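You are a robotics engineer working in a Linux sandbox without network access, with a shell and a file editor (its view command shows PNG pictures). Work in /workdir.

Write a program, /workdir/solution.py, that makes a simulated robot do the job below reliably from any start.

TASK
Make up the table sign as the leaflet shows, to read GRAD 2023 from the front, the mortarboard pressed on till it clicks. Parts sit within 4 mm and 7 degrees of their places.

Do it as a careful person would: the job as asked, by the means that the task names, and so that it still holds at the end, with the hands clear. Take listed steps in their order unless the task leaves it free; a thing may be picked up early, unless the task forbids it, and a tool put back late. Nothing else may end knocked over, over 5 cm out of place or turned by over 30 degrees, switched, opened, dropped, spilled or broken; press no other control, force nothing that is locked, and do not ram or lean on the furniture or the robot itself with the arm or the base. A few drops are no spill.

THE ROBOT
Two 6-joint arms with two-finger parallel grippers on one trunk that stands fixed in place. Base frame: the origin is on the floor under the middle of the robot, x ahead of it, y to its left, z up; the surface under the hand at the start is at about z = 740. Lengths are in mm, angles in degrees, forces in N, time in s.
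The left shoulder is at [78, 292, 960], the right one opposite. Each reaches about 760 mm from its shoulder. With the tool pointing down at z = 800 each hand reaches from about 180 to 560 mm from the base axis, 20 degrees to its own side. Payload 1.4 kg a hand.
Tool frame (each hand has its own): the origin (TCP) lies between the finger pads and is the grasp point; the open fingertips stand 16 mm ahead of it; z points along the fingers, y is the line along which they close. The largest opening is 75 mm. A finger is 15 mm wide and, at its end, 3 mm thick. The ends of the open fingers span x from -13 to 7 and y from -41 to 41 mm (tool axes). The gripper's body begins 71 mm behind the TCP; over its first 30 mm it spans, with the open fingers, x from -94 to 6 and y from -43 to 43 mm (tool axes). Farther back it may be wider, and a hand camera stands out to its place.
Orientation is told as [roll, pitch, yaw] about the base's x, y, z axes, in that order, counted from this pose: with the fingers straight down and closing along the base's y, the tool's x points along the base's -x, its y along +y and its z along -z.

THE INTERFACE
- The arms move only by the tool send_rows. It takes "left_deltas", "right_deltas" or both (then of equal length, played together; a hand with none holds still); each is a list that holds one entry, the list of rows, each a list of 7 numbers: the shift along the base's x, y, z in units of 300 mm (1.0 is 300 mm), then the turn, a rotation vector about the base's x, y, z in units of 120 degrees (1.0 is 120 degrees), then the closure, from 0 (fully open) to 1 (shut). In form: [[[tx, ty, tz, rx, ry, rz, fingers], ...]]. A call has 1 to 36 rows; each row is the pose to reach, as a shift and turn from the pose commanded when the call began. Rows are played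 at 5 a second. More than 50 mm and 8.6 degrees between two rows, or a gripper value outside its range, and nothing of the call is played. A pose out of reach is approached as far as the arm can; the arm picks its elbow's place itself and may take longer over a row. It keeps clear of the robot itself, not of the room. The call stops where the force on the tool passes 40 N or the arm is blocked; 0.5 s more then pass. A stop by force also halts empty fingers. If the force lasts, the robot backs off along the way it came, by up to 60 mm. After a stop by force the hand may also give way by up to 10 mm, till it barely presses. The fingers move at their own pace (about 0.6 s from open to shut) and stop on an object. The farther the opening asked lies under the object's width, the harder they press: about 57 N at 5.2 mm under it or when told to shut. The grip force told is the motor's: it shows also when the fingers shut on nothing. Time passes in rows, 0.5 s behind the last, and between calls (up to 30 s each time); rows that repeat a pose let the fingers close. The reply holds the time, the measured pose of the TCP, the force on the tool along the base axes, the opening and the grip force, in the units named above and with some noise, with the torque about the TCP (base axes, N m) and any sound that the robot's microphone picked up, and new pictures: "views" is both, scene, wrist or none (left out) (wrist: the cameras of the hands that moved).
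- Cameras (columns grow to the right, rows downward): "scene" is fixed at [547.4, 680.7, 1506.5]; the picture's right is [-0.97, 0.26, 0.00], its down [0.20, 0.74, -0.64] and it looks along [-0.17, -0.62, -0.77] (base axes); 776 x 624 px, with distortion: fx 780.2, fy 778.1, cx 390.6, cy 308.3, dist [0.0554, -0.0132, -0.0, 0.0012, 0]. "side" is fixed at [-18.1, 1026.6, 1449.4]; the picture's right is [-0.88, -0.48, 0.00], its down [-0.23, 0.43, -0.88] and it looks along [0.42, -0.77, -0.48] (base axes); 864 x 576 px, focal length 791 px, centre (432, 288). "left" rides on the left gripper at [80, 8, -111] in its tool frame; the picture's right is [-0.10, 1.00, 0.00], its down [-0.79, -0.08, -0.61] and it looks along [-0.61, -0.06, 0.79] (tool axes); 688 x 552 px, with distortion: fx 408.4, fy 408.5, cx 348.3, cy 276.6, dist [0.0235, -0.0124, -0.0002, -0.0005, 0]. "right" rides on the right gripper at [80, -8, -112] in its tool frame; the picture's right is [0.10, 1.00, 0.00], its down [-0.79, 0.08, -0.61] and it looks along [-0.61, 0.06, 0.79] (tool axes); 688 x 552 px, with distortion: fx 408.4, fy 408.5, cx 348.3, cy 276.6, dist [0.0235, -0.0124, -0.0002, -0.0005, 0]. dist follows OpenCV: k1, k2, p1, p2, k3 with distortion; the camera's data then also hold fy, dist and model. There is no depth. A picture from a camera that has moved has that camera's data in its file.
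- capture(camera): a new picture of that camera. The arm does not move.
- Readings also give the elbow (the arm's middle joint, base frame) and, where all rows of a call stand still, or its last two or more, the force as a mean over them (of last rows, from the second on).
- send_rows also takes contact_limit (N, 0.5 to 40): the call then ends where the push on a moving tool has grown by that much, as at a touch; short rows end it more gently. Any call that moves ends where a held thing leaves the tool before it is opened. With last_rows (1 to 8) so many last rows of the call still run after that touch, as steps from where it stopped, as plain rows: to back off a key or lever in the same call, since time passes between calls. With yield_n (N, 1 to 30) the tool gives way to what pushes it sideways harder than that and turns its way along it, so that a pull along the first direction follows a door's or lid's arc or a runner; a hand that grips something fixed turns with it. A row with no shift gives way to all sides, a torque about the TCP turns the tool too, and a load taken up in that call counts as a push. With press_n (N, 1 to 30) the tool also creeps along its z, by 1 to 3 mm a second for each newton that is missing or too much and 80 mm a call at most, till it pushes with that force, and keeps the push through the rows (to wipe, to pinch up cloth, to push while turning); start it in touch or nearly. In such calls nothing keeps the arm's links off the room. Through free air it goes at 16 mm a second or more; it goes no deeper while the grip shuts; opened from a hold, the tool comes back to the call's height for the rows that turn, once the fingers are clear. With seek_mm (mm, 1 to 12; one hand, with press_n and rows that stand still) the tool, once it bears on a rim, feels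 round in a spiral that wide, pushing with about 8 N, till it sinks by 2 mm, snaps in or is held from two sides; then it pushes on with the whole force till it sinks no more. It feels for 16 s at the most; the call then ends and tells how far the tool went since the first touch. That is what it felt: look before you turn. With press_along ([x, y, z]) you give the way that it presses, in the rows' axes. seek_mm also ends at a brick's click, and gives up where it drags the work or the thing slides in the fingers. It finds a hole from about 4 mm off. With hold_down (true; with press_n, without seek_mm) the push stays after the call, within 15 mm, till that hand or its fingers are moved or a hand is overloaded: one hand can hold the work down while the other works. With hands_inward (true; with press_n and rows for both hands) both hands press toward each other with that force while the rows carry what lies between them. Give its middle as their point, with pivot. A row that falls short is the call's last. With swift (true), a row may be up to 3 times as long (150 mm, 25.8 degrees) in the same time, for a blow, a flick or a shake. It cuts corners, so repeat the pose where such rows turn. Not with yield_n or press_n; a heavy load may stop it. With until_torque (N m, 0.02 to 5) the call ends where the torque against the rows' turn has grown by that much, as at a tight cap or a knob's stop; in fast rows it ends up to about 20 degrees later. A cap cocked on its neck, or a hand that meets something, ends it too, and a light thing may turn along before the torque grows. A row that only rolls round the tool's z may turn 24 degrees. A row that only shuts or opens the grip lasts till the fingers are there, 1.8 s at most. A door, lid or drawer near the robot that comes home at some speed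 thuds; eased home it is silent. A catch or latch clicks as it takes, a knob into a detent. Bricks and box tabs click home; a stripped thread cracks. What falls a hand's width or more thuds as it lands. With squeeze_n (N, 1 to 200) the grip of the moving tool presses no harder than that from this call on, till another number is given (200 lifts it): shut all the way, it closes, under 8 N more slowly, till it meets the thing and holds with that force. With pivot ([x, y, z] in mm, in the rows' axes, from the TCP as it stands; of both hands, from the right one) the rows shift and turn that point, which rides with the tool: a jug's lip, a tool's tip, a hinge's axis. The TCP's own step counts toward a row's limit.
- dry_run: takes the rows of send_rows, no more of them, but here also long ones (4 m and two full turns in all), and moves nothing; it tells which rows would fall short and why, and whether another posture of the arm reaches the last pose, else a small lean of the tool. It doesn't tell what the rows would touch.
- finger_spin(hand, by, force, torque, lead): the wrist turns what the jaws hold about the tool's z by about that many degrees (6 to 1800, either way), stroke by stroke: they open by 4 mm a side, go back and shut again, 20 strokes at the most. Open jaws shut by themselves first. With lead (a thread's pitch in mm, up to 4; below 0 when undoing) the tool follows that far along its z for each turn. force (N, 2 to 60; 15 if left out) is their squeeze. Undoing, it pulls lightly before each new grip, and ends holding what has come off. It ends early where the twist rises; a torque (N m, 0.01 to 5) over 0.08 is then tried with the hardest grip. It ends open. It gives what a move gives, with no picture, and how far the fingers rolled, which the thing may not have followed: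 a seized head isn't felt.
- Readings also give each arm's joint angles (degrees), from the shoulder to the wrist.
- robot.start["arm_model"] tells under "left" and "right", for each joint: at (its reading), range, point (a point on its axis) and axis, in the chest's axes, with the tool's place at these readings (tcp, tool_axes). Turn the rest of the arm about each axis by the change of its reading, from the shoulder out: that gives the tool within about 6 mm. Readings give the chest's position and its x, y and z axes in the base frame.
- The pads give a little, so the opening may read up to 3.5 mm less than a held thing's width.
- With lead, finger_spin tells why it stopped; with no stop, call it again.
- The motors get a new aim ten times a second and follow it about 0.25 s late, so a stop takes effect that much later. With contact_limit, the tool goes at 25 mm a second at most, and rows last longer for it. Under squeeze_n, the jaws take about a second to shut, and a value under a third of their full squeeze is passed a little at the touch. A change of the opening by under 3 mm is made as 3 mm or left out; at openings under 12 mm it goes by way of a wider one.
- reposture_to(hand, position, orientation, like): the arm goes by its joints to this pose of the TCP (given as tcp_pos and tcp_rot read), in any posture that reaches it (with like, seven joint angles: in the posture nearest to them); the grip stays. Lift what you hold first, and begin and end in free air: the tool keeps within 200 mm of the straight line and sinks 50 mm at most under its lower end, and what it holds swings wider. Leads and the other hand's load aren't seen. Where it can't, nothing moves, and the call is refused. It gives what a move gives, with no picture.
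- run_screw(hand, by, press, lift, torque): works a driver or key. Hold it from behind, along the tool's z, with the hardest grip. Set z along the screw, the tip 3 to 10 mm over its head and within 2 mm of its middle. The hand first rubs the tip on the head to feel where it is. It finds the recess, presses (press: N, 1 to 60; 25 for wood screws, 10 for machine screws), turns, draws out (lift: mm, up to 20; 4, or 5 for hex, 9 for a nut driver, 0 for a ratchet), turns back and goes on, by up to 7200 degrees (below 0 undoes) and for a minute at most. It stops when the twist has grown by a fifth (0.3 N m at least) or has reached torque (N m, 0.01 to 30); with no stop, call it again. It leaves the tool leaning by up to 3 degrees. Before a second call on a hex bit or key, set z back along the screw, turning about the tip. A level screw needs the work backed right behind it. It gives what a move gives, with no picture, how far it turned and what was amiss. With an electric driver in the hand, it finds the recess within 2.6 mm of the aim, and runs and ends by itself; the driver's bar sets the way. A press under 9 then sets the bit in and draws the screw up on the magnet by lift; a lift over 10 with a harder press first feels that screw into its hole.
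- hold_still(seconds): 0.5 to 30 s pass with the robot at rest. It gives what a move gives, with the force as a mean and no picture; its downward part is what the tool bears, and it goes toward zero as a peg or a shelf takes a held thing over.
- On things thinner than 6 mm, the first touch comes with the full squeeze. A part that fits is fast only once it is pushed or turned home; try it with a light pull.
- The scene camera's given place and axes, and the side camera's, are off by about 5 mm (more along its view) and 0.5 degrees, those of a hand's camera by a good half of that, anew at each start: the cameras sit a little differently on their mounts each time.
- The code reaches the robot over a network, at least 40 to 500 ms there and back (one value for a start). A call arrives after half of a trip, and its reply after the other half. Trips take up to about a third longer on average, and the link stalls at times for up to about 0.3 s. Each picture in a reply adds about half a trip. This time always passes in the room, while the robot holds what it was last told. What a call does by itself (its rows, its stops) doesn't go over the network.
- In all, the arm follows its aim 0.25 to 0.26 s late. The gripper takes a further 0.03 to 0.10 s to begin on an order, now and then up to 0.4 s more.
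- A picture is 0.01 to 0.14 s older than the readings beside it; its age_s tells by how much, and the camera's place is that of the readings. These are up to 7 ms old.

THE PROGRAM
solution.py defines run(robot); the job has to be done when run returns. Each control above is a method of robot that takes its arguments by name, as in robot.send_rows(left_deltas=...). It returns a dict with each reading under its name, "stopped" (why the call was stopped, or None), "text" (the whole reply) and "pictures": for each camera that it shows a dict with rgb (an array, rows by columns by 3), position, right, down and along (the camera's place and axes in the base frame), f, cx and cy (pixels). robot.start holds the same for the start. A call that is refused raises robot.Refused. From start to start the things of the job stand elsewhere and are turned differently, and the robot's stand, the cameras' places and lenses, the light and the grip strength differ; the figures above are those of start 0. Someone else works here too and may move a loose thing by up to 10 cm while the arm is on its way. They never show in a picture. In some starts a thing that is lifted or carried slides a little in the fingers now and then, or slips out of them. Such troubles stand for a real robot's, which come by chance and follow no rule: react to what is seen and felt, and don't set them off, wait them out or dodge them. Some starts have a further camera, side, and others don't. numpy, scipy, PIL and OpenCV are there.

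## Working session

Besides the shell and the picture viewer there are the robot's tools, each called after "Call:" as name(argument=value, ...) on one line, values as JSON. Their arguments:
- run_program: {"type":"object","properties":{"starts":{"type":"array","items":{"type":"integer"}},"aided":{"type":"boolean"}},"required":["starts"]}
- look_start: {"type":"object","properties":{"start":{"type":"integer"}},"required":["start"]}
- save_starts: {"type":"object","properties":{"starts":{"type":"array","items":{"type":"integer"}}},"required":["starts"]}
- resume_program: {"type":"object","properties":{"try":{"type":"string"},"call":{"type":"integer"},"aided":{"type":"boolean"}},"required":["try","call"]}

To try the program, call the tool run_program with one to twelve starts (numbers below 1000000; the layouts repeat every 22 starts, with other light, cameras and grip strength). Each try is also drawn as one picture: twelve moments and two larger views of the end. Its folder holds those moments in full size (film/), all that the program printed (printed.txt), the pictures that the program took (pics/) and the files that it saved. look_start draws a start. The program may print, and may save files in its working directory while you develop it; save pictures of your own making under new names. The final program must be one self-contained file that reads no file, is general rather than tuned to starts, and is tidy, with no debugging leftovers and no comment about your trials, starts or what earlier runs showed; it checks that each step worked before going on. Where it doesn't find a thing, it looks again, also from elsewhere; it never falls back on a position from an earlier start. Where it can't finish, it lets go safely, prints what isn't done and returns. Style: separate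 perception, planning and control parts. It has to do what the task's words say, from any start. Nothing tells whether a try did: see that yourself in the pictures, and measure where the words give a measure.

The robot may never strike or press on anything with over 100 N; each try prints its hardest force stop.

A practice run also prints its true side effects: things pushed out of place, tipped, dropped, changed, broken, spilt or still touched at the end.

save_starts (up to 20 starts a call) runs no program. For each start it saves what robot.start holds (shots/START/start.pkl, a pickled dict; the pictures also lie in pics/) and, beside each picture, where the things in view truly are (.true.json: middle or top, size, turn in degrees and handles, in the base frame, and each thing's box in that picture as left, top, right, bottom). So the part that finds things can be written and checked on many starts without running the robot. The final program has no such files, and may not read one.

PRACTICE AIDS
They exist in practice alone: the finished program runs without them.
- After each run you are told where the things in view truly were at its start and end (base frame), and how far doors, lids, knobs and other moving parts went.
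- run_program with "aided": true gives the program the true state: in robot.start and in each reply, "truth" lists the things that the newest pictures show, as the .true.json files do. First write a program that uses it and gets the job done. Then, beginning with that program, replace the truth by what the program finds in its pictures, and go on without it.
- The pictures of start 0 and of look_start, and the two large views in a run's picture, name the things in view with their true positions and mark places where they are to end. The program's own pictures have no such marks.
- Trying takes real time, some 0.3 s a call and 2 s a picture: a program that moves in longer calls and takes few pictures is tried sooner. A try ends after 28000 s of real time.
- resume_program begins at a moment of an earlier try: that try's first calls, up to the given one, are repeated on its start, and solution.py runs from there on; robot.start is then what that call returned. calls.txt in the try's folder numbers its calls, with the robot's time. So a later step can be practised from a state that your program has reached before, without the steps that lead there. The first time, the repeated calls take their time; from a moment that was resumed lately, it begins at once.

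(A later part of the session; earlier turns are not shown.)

```bash
cd /workdir && cat src/g_plans.py
```

```text
# ======================================================================================
# Planning: the moves of the job
# ======================================================================================

HOVER = 55.0
LEAST_ROOM = 4.0
LEAST_GAP = 1.5
STAND_OFF = 50.0
DROP = 2.0
FIRM_PUSH = 25.0

Reach = collections.namedtuple("Reach", "merit hand grasp")
Handover = collections.namedtuple("Handover", "merit q grasp")
Place = collections.namedtuple("Place", "merit pose tool leads_on")
Pull = collections.namedtuple("Pull", "merit reach way")
Slide = collections.namedtuple("Slide", "merit reach goal in_the_way")


def best_first(options):
    return sorted(options, key=lambda option: -option.merit)


def nominal_room(hand, tools):
    return joint_room(joint_angles(hand, tools))


def room_to_come_down(hand, tools):
    return np.minimum(nominal_room(hand, tools), nominal_room(hand, shift(z=HOVER) @ tools))


def reach_merits(room, cost):
    return np.where(room > LEAST_ROOM, np.minimum(room, 20) - cost, -np.inf)


def sign_at(T, steps):
    """The bodies of the plinth at a pose, with the parts of so many steps in their seats."""
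    return [(shape_of("plinth"), T)] + [(shape_of(kind), T @ seat) for kind, seat in SEATS[:steps]]


def sweep(start, goal):
    """The poses through which a thing passes as it slides to a goal."""
    distance, angle = apart(goal, start)
    shares = np.linspace(0, 1, int(max(distance / 20, angle / 6)) + 2)
    return np.array([between(start, goal, share) for share in shares])


def grasp_gaps(bodies, T, grasps):
    """The clearance of each grasp on a thing at T, as the hand comes down on it."""
    gaps = np.zeros(len(grasps))
    for opening in {grasp.opening for grasp in grasps}:
        which = [i for i, grasp in enumerate(grasps) if grasp.opening == opening]
        tools = np.array([shift(z=z) @ T @ grasps[i].local for i in which for z in (0, 18, 45)])
        gaps[which] = gripper_gaps(bodies, tools, opening).reshape(-1, 3).min(1)
    return gaps


@functools.lru_cache(None)
def free_seating_grasps(step):
    """The seating grasps for a step that keep clear of the sign as it stands by then."""
    kind, seat = SEATS[step]
    grasps = seating_grasps(kind)
    gaps = grasp_gaps(sign_at(np.eye(4), step), seat, grasps)
    return [grasp for grasp, gap in zip(grasps, gaps) if gap > 3]


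@functools.lru_cache(None)
def meeting_poses(hand):
    """Easy poses of a tool in the room between the arms, with their joint readings."""
    random = np.random.default_rng(1)
    tools = np.tile(np.eye(4), (80000, 1, 1))
    tools[:, :3, :3] = Rotation.from_quat(random.standard_normal((len(tools), 4))).as_matrix()
    tools[:, :3, 3] = random.uniform((260, -300, 820), (580, 300, 980), (len(tools), 3))
    qs = joint_angles(hand, tools)
    easy = (joint_room(qs) > 12) & (tools[:, 2, 2] < 0.1)
    return tools[easy], qs[easy]


class Planner:
    """Chooses grasps, handovers, places and viewpoints for the world as it is believed to be."""

    def __init__(self, world):
        self.world, self.arms, self.random = world, world.arms, np.random.default_rng(2)
        # How much chance is mixed into the merits, so that what keeps failing is tried another way.
        self.unrest = 0.0

    def _shaken(self, merits):
        return self.random.normal(merits, self.unrest)

    def load(self, hand):
        part = self.world.held(hand)
        return part and Load(part.shape, part.local)

    def space(self, hand, opening):
        """The room that a hand has now. Till the plinth is found, it may stand anywhere."""
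        bodies = (self.world.bodies([self.world.held(hand)])
                  + swollen(self.arms[other(hand)].bodies(), ARM_BERTH))
        if not self.world.plinth.known:
            top = TABLE_Z + self.world.whole("plinth").high[2]
            bodies.append(block((*TABLE_AREA[0], 0), (*TABLE_AREA[1], top)))
        return Space(self.arms[hand], bodies, opening, self.load(hand))

    def route(self, hand, q, opening):
        if not joint_room(q) > 0:
            return None
        return self.space(hand, opening).route(q, self.random)

    def room_below(self, hand):
        """How far a hand can go straight down with what it holds."""
        arm, drops = self.arms[hand], np.arange(0, 400, 2.0)
        qs = arm.angles(np.array([shift(z=-drop) @ arm.pose for drop in drops]))
        free = joint_room(qs) > 0
        space = Space(arm, self.world.bodies([self.world.held(hand)]), arm.opening, self.load(hand))
        free[free] = space.gaps(qs[free]) > DROP
        return drops[max(free.argmin() - 1, 0)]

    # ----- Grasps

    def reaches(self, shape, T, grasps, bodies, hands=HANDS, leeway=0.0):
        """The ways, best first, in which a hand can come down on a thing at T among some bodies."""
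        tools = T @ np.array([grasp.local for grasp in grasps])
        found = []
        for hand in hands:
            arm = self.arms[hand]
            low, high = (arm.angles(shift(z=z) @ tools) for z in (0, HOVER))
            room = np.minimum(joint_room(low), joint_room(high)) + leeway
            easy = room > LEAST_ROOM
            if easy.any():
                gaps = np.minimum(*(link_gaps(bodies, arm.frames(q[easy])) for q in (low, high)))
                room[easy] = np.minimum(room[easy], LEAST_ROOM + gaps + leeway)
            found += [Reach(merit, hand, grasp) for grasp, merit
                      in zip(grasps, reach_merits(room, [grasp.cost for grasp in grasps]))
                      if merit > -np.inf]
        gaps = grasp_gaps([(shape, T)] + FIXTURES, T, [reach.grasp for reach in found])
        found = [reach for reach, gap in zip(found, gaps) if gap > LEAST_GAP]
        gaps = grasp_gaps(bodies, T, [reach.grasp for reach in found])
        return best_first(reach._replace(merit=self._shaken(reach.merit + min(gap, 10)))
                          for reach, gap in zip(found, gaps) if gap > LEAST_GAP)

    def picks(self, part):
        return self.reaches(part.shape, part.pose, picking_grasps(part.kind),
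                            self.world.bodies([part]))

    def widened(self, part, reach):
        """A reach with the fingers wide open, if there is room for that."""
        wide = reach.grasp._replace(opening=min(reach.grasp.width + 22, FULL_OPENING))
        roomy = self.reaches(part.shape, part.pose, [wide], swollen(self.world.bodies([part]), 2),
                             [reach.hand], leeway=2.5)
        return roomy[0] if roomy else reach

    def still_free(self, thing, planned, reach):
        """Whether a reach that was planned for a thing at one pose does for it as it lies now."""
        return (thing.known and is_near(thing.pose, planned, 25, 15)
                and bool(self.reaches(thing.shape, thing.pose, [reach.grasp],
                                      self.world.bodies([thing]), [reach.hand], leeway=2.5)))

    def can_seat(self, step, hand, grasp):
        """Whether a hand can set the part that it holds in its seat without a new grasp."""
        closing = X if KINDS[step] == "cap" else Y
        return (abs(grasp.local[:3, 1] @ closing) > 0.9
                and bool(self.seatings(step, self.world.plinth.pose, [grasp], [hand])))

    def seatings(self, step, plinth, grasps=None, hands=HANDS):
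        """The ways to set the part of a step in its seat, with the plinth at a pose."""
        kind, seat = SEATS[step]
        bodies = sign_at(plinth, step) + self.world.bodies(self.world.things)
        found = self.reaches(shape_of(kind), plinth @ seat, grasps or free_seating_grasps(step),
                             bodies, hands)
        return [reach for reach in found if kind != "cap" or self._can_press(reach, plinth @ seat)]

    def _can_press(self, reach, T):
        """Whether the aim that presses a part at T home keeps to the joints' range and off the
        robot's body."""
        hand, grasp = reach.hand, reach.grasp
        q = self.arms[hand].angles(T @ grasp.local)
        q = q + joint_leads(hand, q, inverse(grasp.local)[:3, 3], -FIRM_PUSH * Z)
        return (joint_room(q) > 0
                and gripper_gaps(FIXTURES[1:], tool_pose(hand, q[None]), grasp.width)[0] > -8)

    @staticmethod
    def deliveries(kind, picks, seatings):
        """The picks, best first, that lead to a seating at once or by way of the other hand."""
        found = []
        for pick in picks:
            direct = [seating.merit + 10 for seating in seatings
                      if seating.hand == pick.hand and seating.grasp is pick.grasp]
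            far_from_top = (pick.grasp.local[2, 2] > 0.6 if kind == "cap" else
                            apply(pick.grasp.local, 9 * Z)[2] < 2 * FOOT)
            passed = [seating.merit for seating in seatings
                      if seating.hand != pick.hand and far_from_top]
            if direct + passed:
                found.append(pick._replace(merit=pick.merit + max(direct + passed)))
        return best_first(found)

    def delivery(self, part, step):
        """The best pick from which a part gets to its seat, or None."""
        seatings = self.seatings(step, self.world.plinth.pose)
        found = []
        for pick in self.deliveries(part.kind, self.picks(part), seatings)[:16]:
            if any(s.hand == pick.hand and s.grasp is pick.grasp for s in seatings):
                return pick
            handover = self.handover(part, pick.hand, pick.grasp, seatings)
            if handover is not None:
                found.append(pick._replace(merit=pick.merit + handover.merit))
            if len(found) == 5:
                break
        return max(found, key=lambda pick: pick.merit, default=None)

    # ----- Passing a part from hand to hand

    def handover(self, part, giver, held, seatings):
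        """The best way for the other hand to take a part over with a seating grasp, or None."""
        taker = other(giver)
        bodies = self.world.bodies([part])
        tools, qs = meeting_poses(giver)
        poses = tools @ inverse(held.local)
        middles = apply(poses, part.shape.centre[None])
        below = middles * (1, 1, 0) + (TABLE_Z + 20) * Z
        large = self.world.bodies(self.world.parts) + FIXTURES[1:]
        safety = 0.2 * gaps_to(large, below, 40.0) - 0.04 * (middles[:, 0, 2] - TABLE_Z)
        found = []
        for seating in [seating for seating in seatings if seating.hand == taker][:5]:
            grasp = seating.grasp
            way_in = np.array([grasp.local @ shift(z=-back) for back in (0, 15, 30, STAND_OFF)])
            if gripper_gaps([(gripper_shape(held.opening), held.local)], way_in,
                            grasp.opening).min() < 8:
                continue
            taking = joint_angles(taker, poses @ grasp.local)
            room = np.minimum(joint_room(qs), joint_room(taking))
            travel = abs(qs - PARKED).sum(1) + abs(np.nan_to_num(taking) - PARKED).sum(1)
            merits = self._shaken(np.minimum(room, 25) + safety - 0.01 * travel + seating.merit)
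            order = np.argsort(-np.where(room > 10, merits, -np.inf))[:min(60, np.sum(room > 10))]
            for chunk in np.array_split(order, 4) if len(order) >= 4 else ():
                i = next((i for i in chunk[self._can_meet(
                    giver, tools[chunk], held, poses[chunk] @ grasp.local, grasp, bodies)]), None)
                if i is not None:
                    found.append(Handover(merits[i], self.arms[giver].angles(tools[i]), grasp))
                    break
        return max(found, key=lambda handover: handover.merit, default=None)

    def _can_meet(self, giver, giving, held, taking, grasp, bodies):
        """Which pairs of tool poses leave both hands room to come and go."""
        free = np.ones(len(giving), bool)
        for hand, tools, opening in ((giver, giving, held.opening),
                                     (other(giver), taking, grasp.opening)):
            parked = swollen(self.arms[other(hand)].bodies(PARKED), ARM_BERTH + 10)
            space = Space(self.arms[hand], bodies + parked, opening)
            for back in (0, STAND_OFF):
                qs = self.arms[hand].angles(tools @ shift(z=-back))
                free &= joint_room(qs) > 6
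                if free.any():
                    free[free] = space.gaps(qs[free]) > 25
        return free

    # ----- Setting a part down in a better place

    def resting_place(self, part, step, hand, grasp, slide=None):
        """The best place to lay a part that is held with this grasp, or None.

        If it can't be laid flat, it is set down at a tilt and left to settle.
        """
        fallback = None
        for tilt in (0, 20, -20, 40, -40, 60, -60):
            as_if = grasp._replace(local=grasp.local @ shift(z=9) @ rot_y(tilt) @ shift(z=-9))
            place = self._flat_place(part, step, hand, as_if, slide)
            if place is not None:
                lowest = part.shape.lowest(place.tool @ inverse(grasp.local))
                place = place._replace(merit=place.merit - abs(tilt),
                                       tool=shift(z=max(TABLE_Z - lowest, 0) + DROP) @ place.tool)
                if place.leads_on and abs(tilt) < 45:
                    return place
                fallback = fallback or place
        return fallback

    def _flat_place(self, part, step, hand, grasp, slide):
        plinth = self.world.plinth.pose
        way = sweep(plinth, slide.goal) if slide else [plinth]
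        loose = self.world.bodies([part, self.world.plinth])
        taken = loose + [(self.world.plinth.shape, T) for T in way] + FIXTURES[1:]
        spots = lattice((250, -450, 0), (610, 450, 0), 30)
        free = gaps_to(taken, spots[:, None] + (TABLE_Z + 8) * Z, part.shape.radius)
        spots, free = spots[free > 12], free[free > 12]
        turns = np.array([part.shape.resting(rot_z(angle) @ rest) for rest in part.shape.rests
                          if (rest @ grasp.local)[2, 2] < -0.5 for angle in range(0, 360, 20)])
        if not len(turns):
            return None
        poses = np.tile(turns, (len(spots), 1, 1))
        poses[:, :3, 3] += np.repeat(spots, len(turns), axis=0)
        room = room_to_come_down(hand, poses @ grasp.local)
        merits = (reach_merits(room - 4, 0) + 0.2 * np.repeat(np.minimum(free, 40), len(turns))
                  - 0.01 * np.linalg.norm(poses[:, :3, 3] - part.pose[:3, 3], axis=1)
                  - apply(poses, part.shape.centre[None])[:, 0, 2] + TABLE_Z + 4)
        poses, merits = poses[merits > -np.inf], merits[merits > -np.inf]
        if not len(poses):
            return None

        seatings = self.seatings(step, way[-1])
        grasps = [g for g in picking_grasps(part.kind) if (turns @ g.local)[:, 2, 2].min() < -0.6]
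        onward = self.deliveries(part.kind, [Reach(-g.cost, h, g) for g in grasps for h in HANDS],
                                 seatings)
        stopover = -100 - 0.1 * np.linalg.norm(poses[:, :2, 3] - (350, 0), axis=1)
        merits = merits + np.max([stopover] + [pick.merit + reach_merits(
            nominal_room(pick.hand, poses @ pick.grasp.local) - 4, 0) for pick in onward[:40]], 0)
        order = np.argsort(-merits)
        fallback = None
        for i in np.r_[order[:10], order[10:600:10]]:
            if self.reaches(part.shape, shift(z=DROP) @ poses[i], [grasp],
                            self.world.bodies([part]), [hand]):
                picks = self.reaches(part.shape, poses[i], grasps, loose + sign_at(way[-1], step))
                place = Place(merits[i], poses[i], poses[i] @ grasp.local,
                              bool(self.deliveries(part.kind, picks, seatings)))
                if place.leads_on:
                    return place
                fallback = fallback or place
        return fallback

    def relocation(self, part, step, slide=None):
        """The best pick for laying a part in a better place, or None."""
        picks = self.picks(part)
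        found = []
        for pick in picks[:3] + picks[3::max(len(picks) // 12, 1)]:
            place = self.resting_place(part, step, pick.hand, pick.grasp, slide)
            if place is not None:
                found.append(pick._replace(merit=pick.merit + place.merit + 100 * place.leads_on))
            if sum(pick.merit > 100 for pick in found) == 3:
                break
        return max(found, key=lambda pick: pick.merit, default=None)

    def pull(self, part):
        """The best way to draw a part that no hand can take into the open, or None."""
        bodies, grasps = self.world.bodies([part]), touches(part.shape, part.pose)
        found = []
        for reach in self.reaches(part.shape, part.pose, grasps, bodies)[:5]:
            arm = self.arms[reach.hand]
            for length, angle in itertools.product((40, 70, 100), range(0, 360, 20)):
                way = apply(rot_z(angle), length * X)
                poses = sweep(part.pose, shift(*way) @ part.pose)
                gaps = gaps_to(bodies + FIXTURES[1:], apply(poses, part.shape.hull))
                qs = arm.angles(poses @ reach.grasp.local)
                if (gaps.min() > min(gaps[0] - 1, 10) and joint_room(qs).min() > LEAST_ROOM
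                        and Space(arm, bodies, 0).gaps(qs).min() > 0):
                    far = np.linalg.norm(poses[-1, :2, 3] - (400, 220 * side_of(reach.hand)))
                    merit = reach.merit + 0.5 * min(gaps[-1], 40) - 0.15 * far
                    found.append(Pull(merit, reach, way))
        return max(found, key=lambda pull: pull.merit, default=None)

    # ----- Sliding the plinth to where the hands reach all its seats

    @staticmethod
    def seat_merits(poses, step):
        """How well each hand reaches a step's seat, for a stack of poses of the plinth."""
        merits = {hand: np.full(len(poses), -np.inf) for hand in HANDS}
        for grasp in free_seating_grasps(step):
            tools = poses @ SEATS[step][1] @ grasp.local
            cramped = tools[:, 0, 3] < 340
            cramped[cramped] = gripper_gaps(FIXTURES[1:], tools[cramped], grasp.opening) < 12
            for hand in HANDS:
                room = room_to_come_down(hand, tools) - 3 - 90 * cramped
                merits[hand] = np.maximum(merits[hand], reach_merits(room, 2 * grasp.cost))
        return merits

    def seats_in_reach(self, steps, plinth, spare=0.0):
        return all(max(self.seat_merits(plinth[None], step).values()) > spare
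                   and self.seatings(step, plinth) for step in steps)

    def slide(self, parts):
        """The best move of the plinth, given the parts that are left by step, or None."""
        plinth, leaflet = self.world.plinth, self.world.bodies(self.world.things)
        now = plinth.pose
        places = lattice((330, -100, -60), (470, 100, 60), 20)
        goals = rot_z(places[:, 2] + heading(now[:, 0]))
        goals[:, :3, 3] = np.c_[places[:, :2], np.full(len(places), now[2, 3])]
        distances = np.linalg.norm(goals[:, :3, 3] - now[:3, 3], axis=1)
        merits = -0.02 * distances - 0.06 * abs(places[:, 2])
        merits -= 100 * (gaps_to(FIXTURES[1:] + leaflet, apply(goals, plinth.shape.hull)) < 30)
        picks = {step: self.reaches(part.shape, part.pose, picking_grasps(part.kind), leaflet)
                 for step, part in parts.items() if part.known}
        for step in parts:
            by_hand = self.seat_merits(goals, step)
            either = np.maximum(*by_hand.values())
            takers = {other(pick.hand) for pick in picks.get(step, ()) if pick.merit > 15}
            merits = merits + 0.4 * np.max([either - 12] + [by_hand[hand] for hand in takers], 0)

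        reaches = self.reaches(plinth.shape, now, sliding_grasps(), self.world.bodies([plinth]))
        holds = [merit + reach_merits(nominal_room(hand, goals @ grasp.local) - 4, 0)
                 for merit, hand, grasp in reaches]
        holds = np.reshape(holds, (-1, len(goals)))
        merits += 0.3 * (holds.max(0, initial=-np.inf) - 45)
        bother = {step: 4 if self.picks(parts[step]) else 40 for step in picks}
        best = Slide(-np.inf, None, None, None)
        for i in np.argsort(-merits)[:min(np.sum(merits > -50), 150)]:
            way, reach = sweep(now, goals[i]), reaches[holds[:, i].argmax()]
            if merits[i] > best.merit and self._can_slide(reach, way):
                in_the_way = [step for step in picks
                              if self._in_the_way(parts[step], step, picks[step], way)]
                merit = merits[i] - sum(bother[step] for step in in_the_way)
                if merit > best.merit and self.seats_in_reach(parts, goals[i], 3):
                    best = Slide(merit, reach, goals[i], in_the_way)
        return best if best.reach else None

    def _can_slide(self, reach, way):
        plinth, arm = self.world.plinth, self.arms[reach.hand]
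        fixed = self.world.bodies(self.world.things)
        gaps = gaps_to(fixed + FIXTURES[1:], apply(way, plinth.shape.hull))
        qs = arm.angles(way @ reach.grasp.local)
        return (gaps.min() > min(gaps[0] - 1, 25) and joint_room(qs).min() > LEAST_ROOM
                and Space(arm, fixed, reach.grasp.opening).gaps(qs).min() > 25)

    def _in_the_way(self, part, step, picks, way):
        """Whether the plinth would run into a part, or the sign would hem it in."""
        gaps = gaps_to([(self.world.plinth.shape, np.eye(4))],
                       apply(inverse(way) @ part.pose, part.shape.hull))
        grasps = [pick.grasp for pick in picks[:12]]
        return (gaps.min() < min(gaps[0] - 1, 20)
                or not np.any(grasp_gaps(sign_at(way[-1], step), part.pose, grasps) > 8))

    # ----- Viewpoints

    def viewpoints(self, hand, target, distance, facing=None, watched=None):
        """Joint readings, best first, from which a hand's camera sees a point well.

        With facing, the point lies on a flat thing with that normal, to be seen from either side.
        """
        arm, count = self.arms[hand], 6000
        mount = self.world.cameras[hand].local
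        yaw, pitch, roll = self.random.uniform((-150, -30, -50), (150, 65, 50), (count, 3)).T
        tools = rot_z(yaw) @ rot_y(-pitch) @ rot_x(roll) @ DOWN
        spots = self.random.uniform((-0.3, -0.4, 1), (0.3, -0.18, 1), (count, 3))
        depths = self.random.uniform(0.9, 1.9, count)
        spots = apply(mount, spots * distance * depths[:, None])
        tools[:, :3, 3] = target - (tools[:, :3, :3] @ spots[..., None])[..., 0]
        eyes = apply(tools, mount[None, :3, 3])[:, 0]
        sights = unit(eyes - target)
        qs = joint_angles(hand, tools)
        merits = (reach_merits(joint_room(qs) - 4, 12 * depths)
                  - 0.02 * abs(np.nan_to_num(qs) - arm.q).sum(1))
        if facing is None:
            merits += 20 * np.minimum(sights[:, 2], 0.85)
        else:
            merits += 50 * np.minimum(abs(sights @ facing), 0.7) - 20 * abs(sights[:, 2] - 0.5)
            merits[abs(sights @ facing) < 0.35] = -np.inf
        merits[tools[:, 2, 3] < TABLE_Z + 80] = -np.inf
        order = np.argsort(-merits)[:np.sum(merits > -np.inf)]
        screens = self.world.bodies([watched]) + self.arms[other(hand)].bodies()
        lines = target + np.linspace(0.15, 0.9, 16)[:, None] * (eyes[order] - target)[:, None]
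        order = order[gaps_to(screens, lines) > 10]
        space = self.space(hand, FULL_OPENING)
        for first in range(0, len(order), 50):
            qs = arm.angles(tools[order[first:first + 50]])
            qs = qs[joint_room(qs) > LEAST_ROOM]
            yield from qs[space.gaps(qs) > 32] if len(qs) else ()
```

```bash
cd /workdir && cat src/h_control.py
```

```text
# ======================================================================================
# Control
# ======================================================================================

# The longest shift and turn of a row.
BRISK, STEADY, GENTLE = (36.0, 7.5), (14.0, 3.0), (4.0, 1.0)
MOST_ROWS = 36


class Trouble(Exception):
    """A step didn't work."""


def friction_lag(hand, q, way):
    """How far friction keeps each joint behind its aim as it turns one way or the other."""
    load = abs(gravity_levers(hand, q))
    return ((0.16, 0, 0, 0.26, 0.28, 0.22)
            + load * np.where(way > 0, (0, 0.28, 0.21, 0.3, 0.3, 0), (0, 0.4, 0.31, 0.3, 0.3, 0)))


def spaced(start, end, pose_at, pace):
    """The points of a straight line at which the tool's poses are no more than a row apart."""
    count = 1
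    while True:
        points = np.linspace(start, end, count + 1)
        poses = [pose_at(point) for point in points]
        excess = np.max([np.divide(apart(a, b), pace) for a, b in zip(poses, poses[1:])])
        if excess <= 1:
            return list(points[1:])
        count = max(count + 1, int(count * excess))


class Rig:
    """Moves the arms and takes pictures, and keeps the world up to date with the replies."""

    def __init__(self, robot, world, planner):
        self.robot, self.world, self.planner, self.arms = robot, world, planner, world.arms
        self._guess_aims()
        self.openings = dict.fromkeys(HANDS, FULL_OPENING)
        self.widths = {}
        self.clicked = False

    def _guess_aims(self):
        """Rows count from the last aim, which is only roughly known at first and after a stop."""
        self.aims = {hand: arm.read for hand, arm in self.arms.items()}
        self.aim_is_exact = dict.fromkeys(HANDS, False)

    def _take(self, reply):
        self.world.take(reply)
        self.clicked |= any(word in str(reply.get("heard")) for word in ("click", "snap"))
        for hand in HANDS:
            part = self.world.held(hand)
            if part is not None and abs(self.arms[hand].opening - self.widths[hand]) > 4:
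                self.world.lose(part)
                raise Trouble(f"the {part.kind} slipped from the {hand} hand")

    def play(self, hand, poses):
        """Sends the aim through some poses, as they are read."""
        for first in range(0, len(poses), MOST_ROWS):
            chunk = poses[first:first + MOST_ROWS]
            steps = np.array([difference(T, self.aims[hand]) for T in chunk])
            closure = np.full(len(chunk), 1 - self.openings[hand] / FULL_OPENING)
            rows = np.c_[steps[:, :3] / 300, steps[:, 3:] / 120, closure]
            reply = self.robot.send_rows(**{hand + "_deltas": [rows.tolist()]})
            self.aims[hand] = chunk[-1]
            stop = reply["stopped"] or next((key for key in reply if "out of reach" in key), None)
            try:
                self._take(reply)
            finally:
                if stop:
                    self._guess_aims()
            if stop:
                raise Trouble(f"the {hand} arm didn't get there: {stop}")

    def _follow(self, hand, qs):
        """Moves through joint readings, aiming ahead of each joint by its friction."""
        last = self.arms[hand].q
        lead = np.nan_to_num(joint_angles(hand, self.aims[hand]) - last)
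        if not np.all(joint_room(np.array(qs)) > -10):
            raise Trouble(f"the {hand} arm can't reach")
        aims = []
        for q in qs:
            way = np.sign(q - last) * (abs(q - last) > 0.03)
            lag = friction_lag(hand, q, way)
            lead = np.where(way == 0, lead, way * np.clip(way * lead, 0.9 * lag, 2.2 * lag))
            last = np.where(way == 0, last, q)
            aims.append(tool_pose(hand, last + lead))
        poses, before = [], self.aims[hand]
        for aim in aims:
            poses += [between(before, aim, share)
                      for share in spaced(0, 1, functools.partial(between, before, aim), (48, 8.4))]
            before = aim
        self.play(hand, poses + poses[-1:] * 2)

    def ease_off(self, hand):
        """Sets a hand's aim outright to the pose that it has, so that it presses on nothing."""
        T = self.arms[hand].read
        orientation = Rotation.from_matrix((T @ DOWN)[:3, :3]).as_euler("xyz", degrees=True)
        try:
            reply = self.robot.reposture_to(hand=hand, position=T[:3, 3].tolist(),
                                            orientation=orientation.tolist())
        except self.robot.Refused:
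            return
        self.aims[hand], self.aim_is_exact[hand] = T, True
        self._take(reply)

    def travel(self, hand, q, opening=None):
        """Goes to joint readings by a free route, opening as asked on the way."""
        arm = self.arms[hand]
        if not self.aim_is_exact[hand] and arm.pose[2, 3] > TABLE_Z + 40:
            self.ease_off(hand)
        opening = self.openings[hand] if opening is None else opening
        route = self.planner.route(hand, q, max(opening, arm.opening))
        if route is None:
            raise Trouble(f"no free route for the {hand} arm")
        self.openings[hand] = opening
        qs, pose_at = [], functools.partial(tool_pose, hand)
        for start, end in zip([arm.q, *route], route):
            leg = [start] + spaced(start, end, pose_at, BRISK)
            qs += [0.65 * start + 0.35 * leg[1], *leg[1:-1], 0.35 * leg[-2] + 0.65 * end, end]
        self._follow(hand, qs)

    def park(self, hand):
        """Takes a hand out of the way, after the other if that one bars it."""
        if abs(self.arms[hand].q - PARKED).max() > 3:
            if self.planner.route(hand, PARKED, self.arms[hand].opening) is None:
                self.travel(other(hand), PARKED)
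            self.travel(hand, PARKED)

    def glide(self, hand, T, pace=STEADY):
        """Moves the tool in a straight line to a true pose."""
        arm = self.arms[hand]
        pose_at = functools.partial(between, arm.pose, T)
        shares = [0.0] + spaced(0, 1, pose_at, pace)
        shares.insert(-1, 0.3 * shares[-2] + 0.7)
        qs = arm.angles(np.array([pose_at(share) for share in shares]))
        self._follow(hand, list(qs[1:] - qs[0] + arm.q))

    def settle(self, hand, T, tolerance, point=(0.0, 0.0, 0.0), slack=1.0):
        """Glides to a pose, and corrects till a point of the tool is within a tolerance of it.

        Its height may be off by slack times as much.
        """
        for count in range(6):
            now = self.arms[hand].pose
            miss = np.linalg.norm((apply(now, point) - apply(T, point)) / (1, 1, slack))
            if miss < tolerance * (1 + 0.1 * count) and apart(now, T)[1] < 0.6 + tolerance / 2:
                return
            if count >= 2 and apart(now, T)[0] > 14 - 1.5 * count:
                raise Trouble(f"the {hand} hand is held up")
            self.glide(hand, T)

    def drag(self, hand, T):
        """Glides to a pose against a load, aiming beyond it by as much as the tool falls short."""
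        arm, aim = self.arms[hand], T
        for _ in range(3):
            self.glide(hand, aim)
            aim = nudged(aim, difference(T, arm.pose))
            if is_near(arm.pose, T, 10, 4) or not joint_room(arm.angles(aim)) > 0:
                return

    def stroke(self, hand, way, depth=20.0):
        """Bears down with the fingertips, draws them along, and eases off."""
        arm = self.arms[hand]
        corners = [shift(*step) @ arm.pose for step in (0 * Z, -depth * Z, way - depth * Z, way)]
        poses = [between(a, b, share) for a, b in zip(corners, corners[1:])
                 for share in spaced(0, 1, functools.partial(between, a, b), GENTLE) + [1]]
        self._follow(hand, list(arm.angles(np.array(poses))))

    def set_opening(self, hand, opening):
        self.openings[hand] = opening
        self.play(hand, [self.aims[hand]] * 4)

    def grip(self, hand, width):
        """Shuts the fingers, and tells whether they hold something of that width."""
        self.set_opening(hand, 0.0)
        self.widths[hand] = self.arms[hand].opening
        return -5 < self.widths[hand] - width < 2.5

    def _aim_for_force(self, hand, point):
        """The function from a force at a point of the tool to the aim that exerts it."""
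        q, aim = self.arms[hand].q, joint_angles(hand, self.aims[hand])
        return lambda force: tool_pose(hand, aim + joint_leads(hand, q, point, force))

    def wiggle(self, hand, point, down=7.0, sideways=0.7):
        """Pushes down lightly at a point of the tool while urging it round in circles."""
        aim = self._aim_for_force(hand, point)
        shares = np.clip(np.minimum(np.arange(24) / 6, np.arange(21, -3, -1) / 3), 0, 1)
        self.play(hand, [aim(apply(rot_z(45 * i), share * np.array([sideways, 0, -down])))
                         for i, share in enumerate(shares)])

    def press(self, hand, point, forces):
        """Presses straight down with one force after another till something clicks; eases off."""
        aim = self._aim_for_force(hand, point)

        def ramp(start, end):
            count = int(abs(end - start) / 2.5) + 2
            return [aim(-force * Z) for force in np.linspace(start, end, count)]

        self.clicked = False
        try:
            for before, force in zip((0, *forces), forces):
                self.play(hand, ramp(before, force) + ramp(force, force))
                if self.clicked:
                    break
            self.play(hand, ramp(force, 0) + ramp(0, 0))
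        except Trouble:
            self.ease_off(hand)
            if not self.clicked:
                raise

    def picture(self, camera):
        return self.world.develop(camera, self.robot.capture(camera=camera)["pictures"][camera])

    def look(self, cameras, first=()):
        """Takes pictures, and gives the best fit of each thing that they show."""
        scores = {}
        for camera in cameras:
            for thing, score in self.world.observe(self.picture(camera), first).items():
                scores[thing] = max(score, scores.get(thing, 0))
        return scores
```

```bash
cd /workdir && cat src/i_job.py; cat dev/build.py
```

```text
# ======================================================================================
# The job
# ======================================================================================

MOST_SETBACKS, MOST_DOUBTS = 14, 3
SURVEY_SPOTS = ((520, 0), (500, 280), (330, 0), (650, 120), (330, 300), (640, 400))
# Where, beside its seat, a part is tried in turn till it goes in.
PROBES = ((0, 0), (0, 0), (0, 1.3), (0, -1.3), (1.5, 0), (-1.5, 0))
PRESS_FORCES = (10, 15, 20, 25, 30, 35)
# The joint readings at which a hand holds a part up for the other hand's camera.
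SHOWING = np.array([15.0, 5.0, 95.0, 72.0, 90.0, 15.0])


class Job:
    def __init__(self, robot):
        self.start = robot.start
        self.world = World(robot.start)
        self.planner = Planner(self.world)
        self.rig = Rig(robot, self.world, self.planner)
        self.plinth, self.arms = self.world.plinth, self.world.arms
        self.grasp = None
        self.setbacks = 0
        self.finished = False

    def run(self):
        pictures = [self.world.develop(name, self.start["pictures"][name]) for name in CAMERAS]
        self.world.find_leaflet(pictures)
        for picture in pictures:
            self.attempt(self.world.observe, picture)
        for hand in HANDS:
            self.attempt(self.seek_leaflet, hand, pictures)
        fewest, troubles, doubts = len(SEATS), 0, 0
        while not self.finished and self.setbacks < MOST_SETBACKS:
            if not self.attempt(self.advance):
                troubles, doubts = troubles + 1, doubts + 1
            self.setbacks += 1
            if len(self.steps_left()) < fewest:
                fewest, troubles, doubts, self.setbacks = len(self.steps_left()), 0, 0, 0
            self.planner.unrest = np.clip(2.0 * max(troubles - 1, self.setbacks - 3), 0, 8)
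            if doubts >= MOST_DOUBTS and not self.held() and self.attempt(self.start_afresh):
                doubts = 0
        if self.finished:
            print("The sign is made up.")
        else:
            self.give_up()

    @staticmethod
    def attempt(action, *arguments):
        """Tells whether an action went through; whatever goes wrong, the job goes on from there."""
        try:
            action(*arguments)
        except Exception as trouble:
            print(f"{type(trouble).__name__}: {trouble}")
            return False
        return True

    def start_afresh(self):
        """Trouble that keeps coming may lie in what has been learnt, so that is learnt anew."""
        for hand in HANDS:
            self.rig.park(hand)
        self.world.start_afresh()

    def give_up(self):
        for hand in HANDS:
            part = self.world.held(hand)
            if part is not None and not self.attempt(self.lay_down, part, KINDS.index(part.kind)):
                self.attempt(self.let_go, part)
            self.attempt(self.rig.park, hand)
        print("Not in place:", ", ".join(KINDS[step] for step in self.steps_left()) or "unchecked")

    def held(self):
        return self.world.held("left") or self.world.held("right")

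    def steps_left(self):
        return [step for step, kind in enumerate(KINDS)
                if self.world.occupant(step) is None or (kind == "cap" and not self.rig.clicked)]

    def parts_left(self):
        """The parts that aren't seated yet, by step. Of two alike, each goes to the far seat."""
        steps = self.steps_left()
        seated = [self.world.occupant(step) for step in range(len(SEATS)) if step not in steps]
        loose = [part for part in self.world.parts if part not in seated]
        loose.sort(key=lambda part: -part.middle[1] if part.known else 0)
        parts = {}
        for step in sorted(steps, key=lambda step: (self.plinth.pose @ SEATS[step][1])[1, 3]):
            parts[step] = next(part for part in loose
                               if part.kind == KINDS[step] and part not in parts.values())
        return dict(sorted(parts.items()))

    def advance(self):
        """Does the next thing that is needed."""
        held = self.held()
        if held is None or not self.plinth.known:
            self.survey()
        parts = self.parts_left()
        if held is not None:
            steps = [step for step in parts if KINDS[step] == held.kind]
            if steps[0] == min(parts) and self.setbacks % 4 != 3:
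                self.deliver(held, steps[0])
            else:
                self.lay_down(held, steps[0])
        elif not parts:
            self.finished = True
        elif not self.planner.seats_in_reach(parts, self.plinth.pose):
            self.move_plinth(parts)
        else:
            self.fetch(parts[min(parts)], min(parts))

    def fetch(self, part, step):
        if not part.known:
            raise Trouble(f"can't find the {part.kind}")
        pick = self.planner.delivery(part, step)
        if pick is None:
            self.relocate(part, step)
        else:
            self.pick(part, pick)
            self.deliver(part, step)

    # ----- Looking

    def seek_leaflet(self, hand, pictures):
        """Adds a look at the back of the table to the pictures, if they don't show the leaflet."""
        if not self.world.leaflet.known and self.watch(hand, (700, 0, TABLE_Z + 110), 400, X):
            pictures.append(self.rig.picture(hand))
            self.world.find_leaflet(pictures)
            self.rig.park(hand)

    def survey(self):
        """Looks over the table from the parked hands, and from elsewhere for what is missing."""
        for hand in HANDS:
            self.rig.park(hand)
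        self.rig.look(CAMERAS)
        for part, hand in itertools.product(self.world.parts, HANDS):
            if part.local is None and part.trace is not None:
                self.glance(hand, (*part.trace[:2], TABLE_Z))
        for (x, y), hand in itertools.product(SURVEY_SPOTS, HANDS):
            if not all(thing.known for thing in self.world.things):
                self.glance(hand, (x, y * side_of(hand), TABLE_Z), self.plinth)
        for hand in HANDS:
            if not self.plinth.known:
                raise Trouble("can't find the plinth")
            if hand not in self.plinth.witnesses:
                self.glance(hand, self.plinth.middle, self.plinth)

    def glance(self, hand, target, thing=None):
        if not self.world.held(hand) and self.watch(hand, target, 330, thing=thing):
            self.rig.look([hand, "scene"])
            self.rig.park(hand)

    def watch(self, hand, target, distance, facing=None, thing=None):
        """Brings a free hand's camera to bear on a point; gives the cameras that do."""
        viewpoints = self.planner.viewpoints(hand, np.array(target), distance, facing, thing)
        for q in itertools.islice(viewpoints, 3):
            if self.planner.route(hand, q, FULL_OPENING) is not None:
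                self.rig.travel(hand, q, FULL_OPENING)
                return [hand]
        return []

    def watch_face(self, hand, part):
        return self.watch(hand, part.middle, 190, part.pose[:3, 1], part)

    def check(self, cameras, *things):
        """Looks at things that have to be in view for the work to go on."""
        seen = self.rig.look(cameras, things)
        for thing in things:
            if thing not in seen or not thing.known:
                raise Trouble(f"the {thing.kind} isn't where it should be")
            self.check_hold(thing)

    def check_hold(self, thing):
        if thing.in_hand and not is_near(inverse(thing.local), self.grasp.local, 7, 8):
            raise Trouble(f"the {thing.kind} has slid in the fingers")

    # ----- Taking hold and letting go

    def come_down(self, thing, reach):
        """Brings a hand down on a thing, looking on the way."""
        rig, hand, grasp = self.rig, reach.hand, reach.grasp
        planned = thing.pose
        rig.travel(hand, self.arms[hand].angles(shift(z=HOVER) @ planned @ grasp.local),
                   grasp.opening)
        rig.look(["scene"])
        picture = rig.picture(hand)
        score = self.world.observe(picture, [thing]).get(thing, 0)
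        if thing.known and score < SURE_FIT and thing.parent is None and thing is not self.plinth:
            score = self.world.confirm(picture, thing)
        if not score:
            self.world.lose(thing)
        if not self.planner.still_free(thing, planned, reach):
            raise Trouble(f"the {thing.kind} isn't where it was")
        rig.glide(hand, shift(z=20) @ thing.pose @ grasp.local)
        rig.look([hand], [thing])
        if not self.planner.still_free(thing, planned, reach):
            self.lift(hand)
            raise Trouble(f"the {thing.kind} isn't where it was")
        thing.handled = True
        rig.settle(hand, shift(z=20) @ thing.pose @ grasp.local, 2.5)
        rig.settle(hand, thing.pose @ grasp.local, 1.5)

    def close_on(self, thing, reach):
        self.come_down(thing, reach)
        self.grasp = reach.grasp
        if not self.rig.grip(reach.hand, reach.grasp.width):
            self.release(reach.hand)
            raise Trouble(f"the {reach.hand} hand missed the {thing.kind}")

    def lift(self, hand):
        self.rig.glide(hand, shift(z=HOVER) @ self.arms[hand].pose)

    def release(self, hand):
        self.rig.set_opening(hand, self.grasp.opening)
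        self.lift(hand)

    def pick(self, part, reach):
        self.close_on(part, self.planner.widened(part, reach))
        self.grasp = reach.grasp
        self.world.attach(part, reach.hand, reach.grasp.local)
        self.lift(reach.hand)
        self.rig.look([reach.hand], [part])

    def held_grasp(self, part):
        return self.grasp._replace(local=inverse(part.local))

    def lay_down(self, part, step, slide=None):
        rig, hand = self.rig, part.parent.hand
        rig.park(other(hand))
        place = self.planner.resting_place(part, step, hand, self.held_grasp(part), slide)
        if place is None:
            raise Trouble(f"found no place for the {part.kind}")
        rig.travel(hand, self.arms[hand].angles(shift(z=HOVER) @ place.tool))
        # A hand that is held up on the way down has met the table sooner than it thought.
        arrived = self.attempt(rig.settle, hand, place.tool, 2.0)
        self.world.put(part, None, place.pose, (4, 4, 0.15, 0.1, 0.1, 4))
        if not arrived:
            rig.ease_off(hand)
        self.release(hand)
        if part not in rig.look([hand], [part]):
            self.world.lose(part)

    def let_go(self, part):
        """Lowers a part straight down till it is just over what lies below, and opens the hand."""
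        hand = part.parent.hand
        drop = self.planner.room_below(hand)
        self.rig.glide(hand, shift(z=-drop) @ self.arms[hand].pose)
        self.world.lose(part)
        self.release(hand)

    # ----- Making room

    def move_plinth(self, parts):
        slide = self.planner.slide(parts)
        if slide is None:
            raise Trouble("found no way to bring the plinth within reach")
        for step in slide.in_the_way:
            self.relocate(parts[step], step, slide)
        for hand in HANDS:
            self.rig.park(hand)
        rig, plinth, hand = self.rig, self.plinth, slide.reach.hand
        self.close_on(plinth, slide.reach)
        hold = inverse(plinth.pose) @ self.arms[hand].pose
        self.attempt(rig.drag, hand, slide.goal @ hold)
        self.world.put(plinth, None, laid_flat(plinth.shape, self.arms[hand].pose @ inverse(hold)),
                       (6, 6, 0.15, 0.1, 0.1, 4))
        self.attempt(rig.glide, hand, plinth.pose @ hold)
        self.release(hand)
        rig.look([hand], [plinth])

    def relocate(self, part, step, slide=None):
        for hand in HANDS:
            self.rig.park(hand)
        if not part.known:
            raise Trouble(f"can't find the {part.kind}")
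        pick = self.planner.relocation(part, step, slide)
        if pick is None:
            self.pull(part)
            raise Trouble(f"the {part.kind} had to be drawn into the open")
        self.pick(part, pick)
        self.lay_down(part, step, slide)

    def pull(self, part):
        pull = self.planner.pull(part)
        if pull is None:
            raise Trouble(f"found no way to move the {part.kind}")
        self.come_down(part, pull.reach)
        self.world.lose(part)
        self.rig.stroke(pull.reach.hand, pull.way)
        self.lift(pull.reach.hand)
        self.rig.set_opening(pull.reach.hand, FULL_OPENING)
        self.rig.look([pull.reach.hand])

    # ----- From the hand to the seat

    def deliver(self, part, step):
        hand = part.parent.hand
        grasp = self.grasp = self.held_grasp(part)
        if not self.planner.can_seat(step, hand, grasp):
            handover = self.planner.handover(part, hand, grasp,
                                             self.planner.seatings(step, self.plinth.pose))
            if handover is None:
                return self.lay_down(part, step)
            self.hand_over(part, handover)
        self.seat(part, step)

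    def hand_over(self, part, handover):
        rig, giver = self.rig, part.parent.hand
        taker, grasp = other(giver), handover.grasp
        rig.park(taker)
        rig.travel(giver, handover.q)
        rig.look([giver], [part])
        self.check_hold(part)
        self.stand_off(taker, part, grasp)
        if part in rig.look([taker], [part]):
            rig.look([giver], [part])
            self.check_hold(part)
        else:
            self.check(self.watch_face(taker, part) or [giver], part)
            self.stand_off(taker, part, grasp)
        rig.settle(taker, part.pose @ grasp.local @ shift(z=-28), 2.5)
        rig.look([taker], [part])
        self.check_hold(part)
        rig.settle(taker, part.pose @ grasp.local, 1.5)
        if not rig.grip(taker, grasp.width):
            self.draw_back(taker, grasp.opening)
            raise Trouble(f"the {taker} hand missed the {part.kind}")
        self.world.attach(part, taker, grasp.local)
        opening, self.grasp = self.grasp.opening, grasp
        self.draw_back(giver, opening)
        rig.look([giver, taker], [part])

    def stand_off(self, hand, part, grasp):
        q = self.arms[hand].angles(part.pose @ grasp.local @ shift(z=-STAND_OFF))
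        self.rig.set_opening(hand, grasp.opening)
        self.rig.travel(hand, q)

    def draw_back(self, hand, opening):
        self.rig.set_opening(hand, opening)
        self.rig.glide(hand, self.arms[hand].pose @ shift(z=-STAND_OFF))

    def over_seat(self, part, step, *offset):
        """The pose of the tool that holds a part so far from its seat."""
        return self.plinth.pose @ shift(*offset) @ SEATS[step][1] @ inverse(part.local)

    def is_in(self, part, step, height):
        """Whether a part is right over its seat, and by less than a height."""
        x, y, z = (inverse(self.plinth.pose @ SEATS[step][1]) @ part.pose)[:3, 3]
        return np.hypot(x, y) < 4 and z < height

    def hover(self, part, step):
        """Brings a part over its seat, and gives the cameras that watch it there."""
        rig, hand = self.rig, part.parent.hand
        rig.park(other(hand))
        rig.travel(hand, self.arms[hand].angles(self.over_seat(part, step, 0, 0, HOVER - 10)))
        rig.look([hand], [self.plinth, part])
        if not self.plinth.known:
            raise Trouble("the plinth isn't where it was")
        return (self.watch_face(other(hand), part) or ["scene"]) + [hand]

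    def show(self, part):
        """Holds a part up to the other hand's camera, to learn how it lies in the fingers."""
        hand = part.parent.hand
        self.rig.park(other(hand))
        self.rig.travel(hand, SHOWING)
        self.check(self.watch_face(other(hand), part) + [hand], part)

    def seat(self, part, step):
        """Sets a part in its seat, while the other hand's camera watches if it can."""
        rig, hand, plinth = self.rig, part.parent.hand, self.plinth
        cameras = self.hover(part, step)
        for count, probe in enumerate(PROBES):
            if part not in rig.look(cameras, [plinth, part]) or (count == 1 and "scene" in cameras):
                self.show(part)
                cameras = self.hover(part, step)
                rig.look(cameras, [plinth, part])
            self.check_hold(part)
            if self.insert(part, step, probe):
                break
        else:
            self.lift(hand)
            raise Trouble(f"the {part.kind} didn't go into its seat")
        if part.kind == "cap":
            rig.press(hand, part.local[:3, 3], PRESS_FORCES)
        self.world.put(part, plinth, SEATS[step][1], IN_SEAT)
        self.release(hand)
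        if rig.look(cameras, [plinth, part]).get(part, 0) < CLEAR_FIT:
            self.inspect(part)

    def inspect(self, part):
        """Looks at a seated part from elsewhere, and gives it up for lost if it isn't seen."""
        for hand in HANDS:
            self.rig.park(other(hand))
            if not part.known:
                return
            if part in self.rig.look(self.watch_face(hand, part), [self.plinth, part]):
                return
        self.world.lose(part)

    def insert(self, part, step, probe):
        """Lowers a part into its seat, and tells whether it went in; if not, lifts it off again."""
        rig, hand, foot = self.rig, part.parent.hand, part.local[:3, 3]
        mouth = PIN_TOP - POST_TOP if part.kind == "cap" else FOOT
        if not (self.plinth.known
                and is_near(self.over_seat(part, step, 0, 0, mouth), self.arms[hand].pose, 60, 25)):
            raise Trouble("the plinth isn't where it was")
        rig.settle(hand, self.over_seat(part, step, 0, 0, mouth + 6), 2.0, foot, slack=1.5)
        rig.look([hand], [self.plinth, part])
        if not self.plinth.known:
            raise Trouble("the plinth isn't where it was")
        rig.settle(hand, self.over_seat(part, step, *probe, mouth + 3.5), 0.9, foot, slack=3)
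        rig.glide(hand, self.over_seat(part, step, *probe, mouth - 9), GENTLE)
        if not self.is_in(part, step, mouth - 5):
            rig.wiggle(hand, foot)
        for _ in range(2):
            if self.is_in(part, step, mouth - 5):
                rig.glide(hand, self.over_seat(part, step, 0, 0, -1), GENTLE)
            if self.is_in(part, step, 5):
                return True
        rig.glide(hand, shift(z=12) @ self.arms[hand].pose)
        rig.glide(hand, self.over_seat(part, step, 0, 0, mouth + 8))
        return False


def run(robot):
    Job(robot).run()
"""build.py [d|x] [snap=RUN:CALL] [exp=FILE] [code lines...]"""
import glob,sys,base64,zlib
s=''.join(open(f).read() for f in sorted(glob.glob('/workdir/src/*.py')))
if len(sys.argv)>1:
    s+=f"\nDRAW={'d' in sys.argv[1]}\nJOBSTEPS='survey glance start_afresh come_down watch_face move_plinth relocate lay_down hand_over seat show insert inspect give_up'.split()\n"
    for a in sys.argv[2:]:
        if a.startswith('snap='):
            r,c=a[5:].split(':');s+=f"SNAP={base64.b64encode(zlib.compress(open(f'/workdir/runs/{r}/s{int(c):04d}.pkl','rb').read()))!r}\nSNAP_CALL={c}\n"
        elif a.startswith('exp='): s+=f"EXPERIMENT={open(a[4:]).read()!r}\n"
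        else: s+=a+'\n'
    s+=open('/workdir/dev/hooks.py').read()
open('/workdir/solution.py','w').write(s);compile(s,'s','exec')
```

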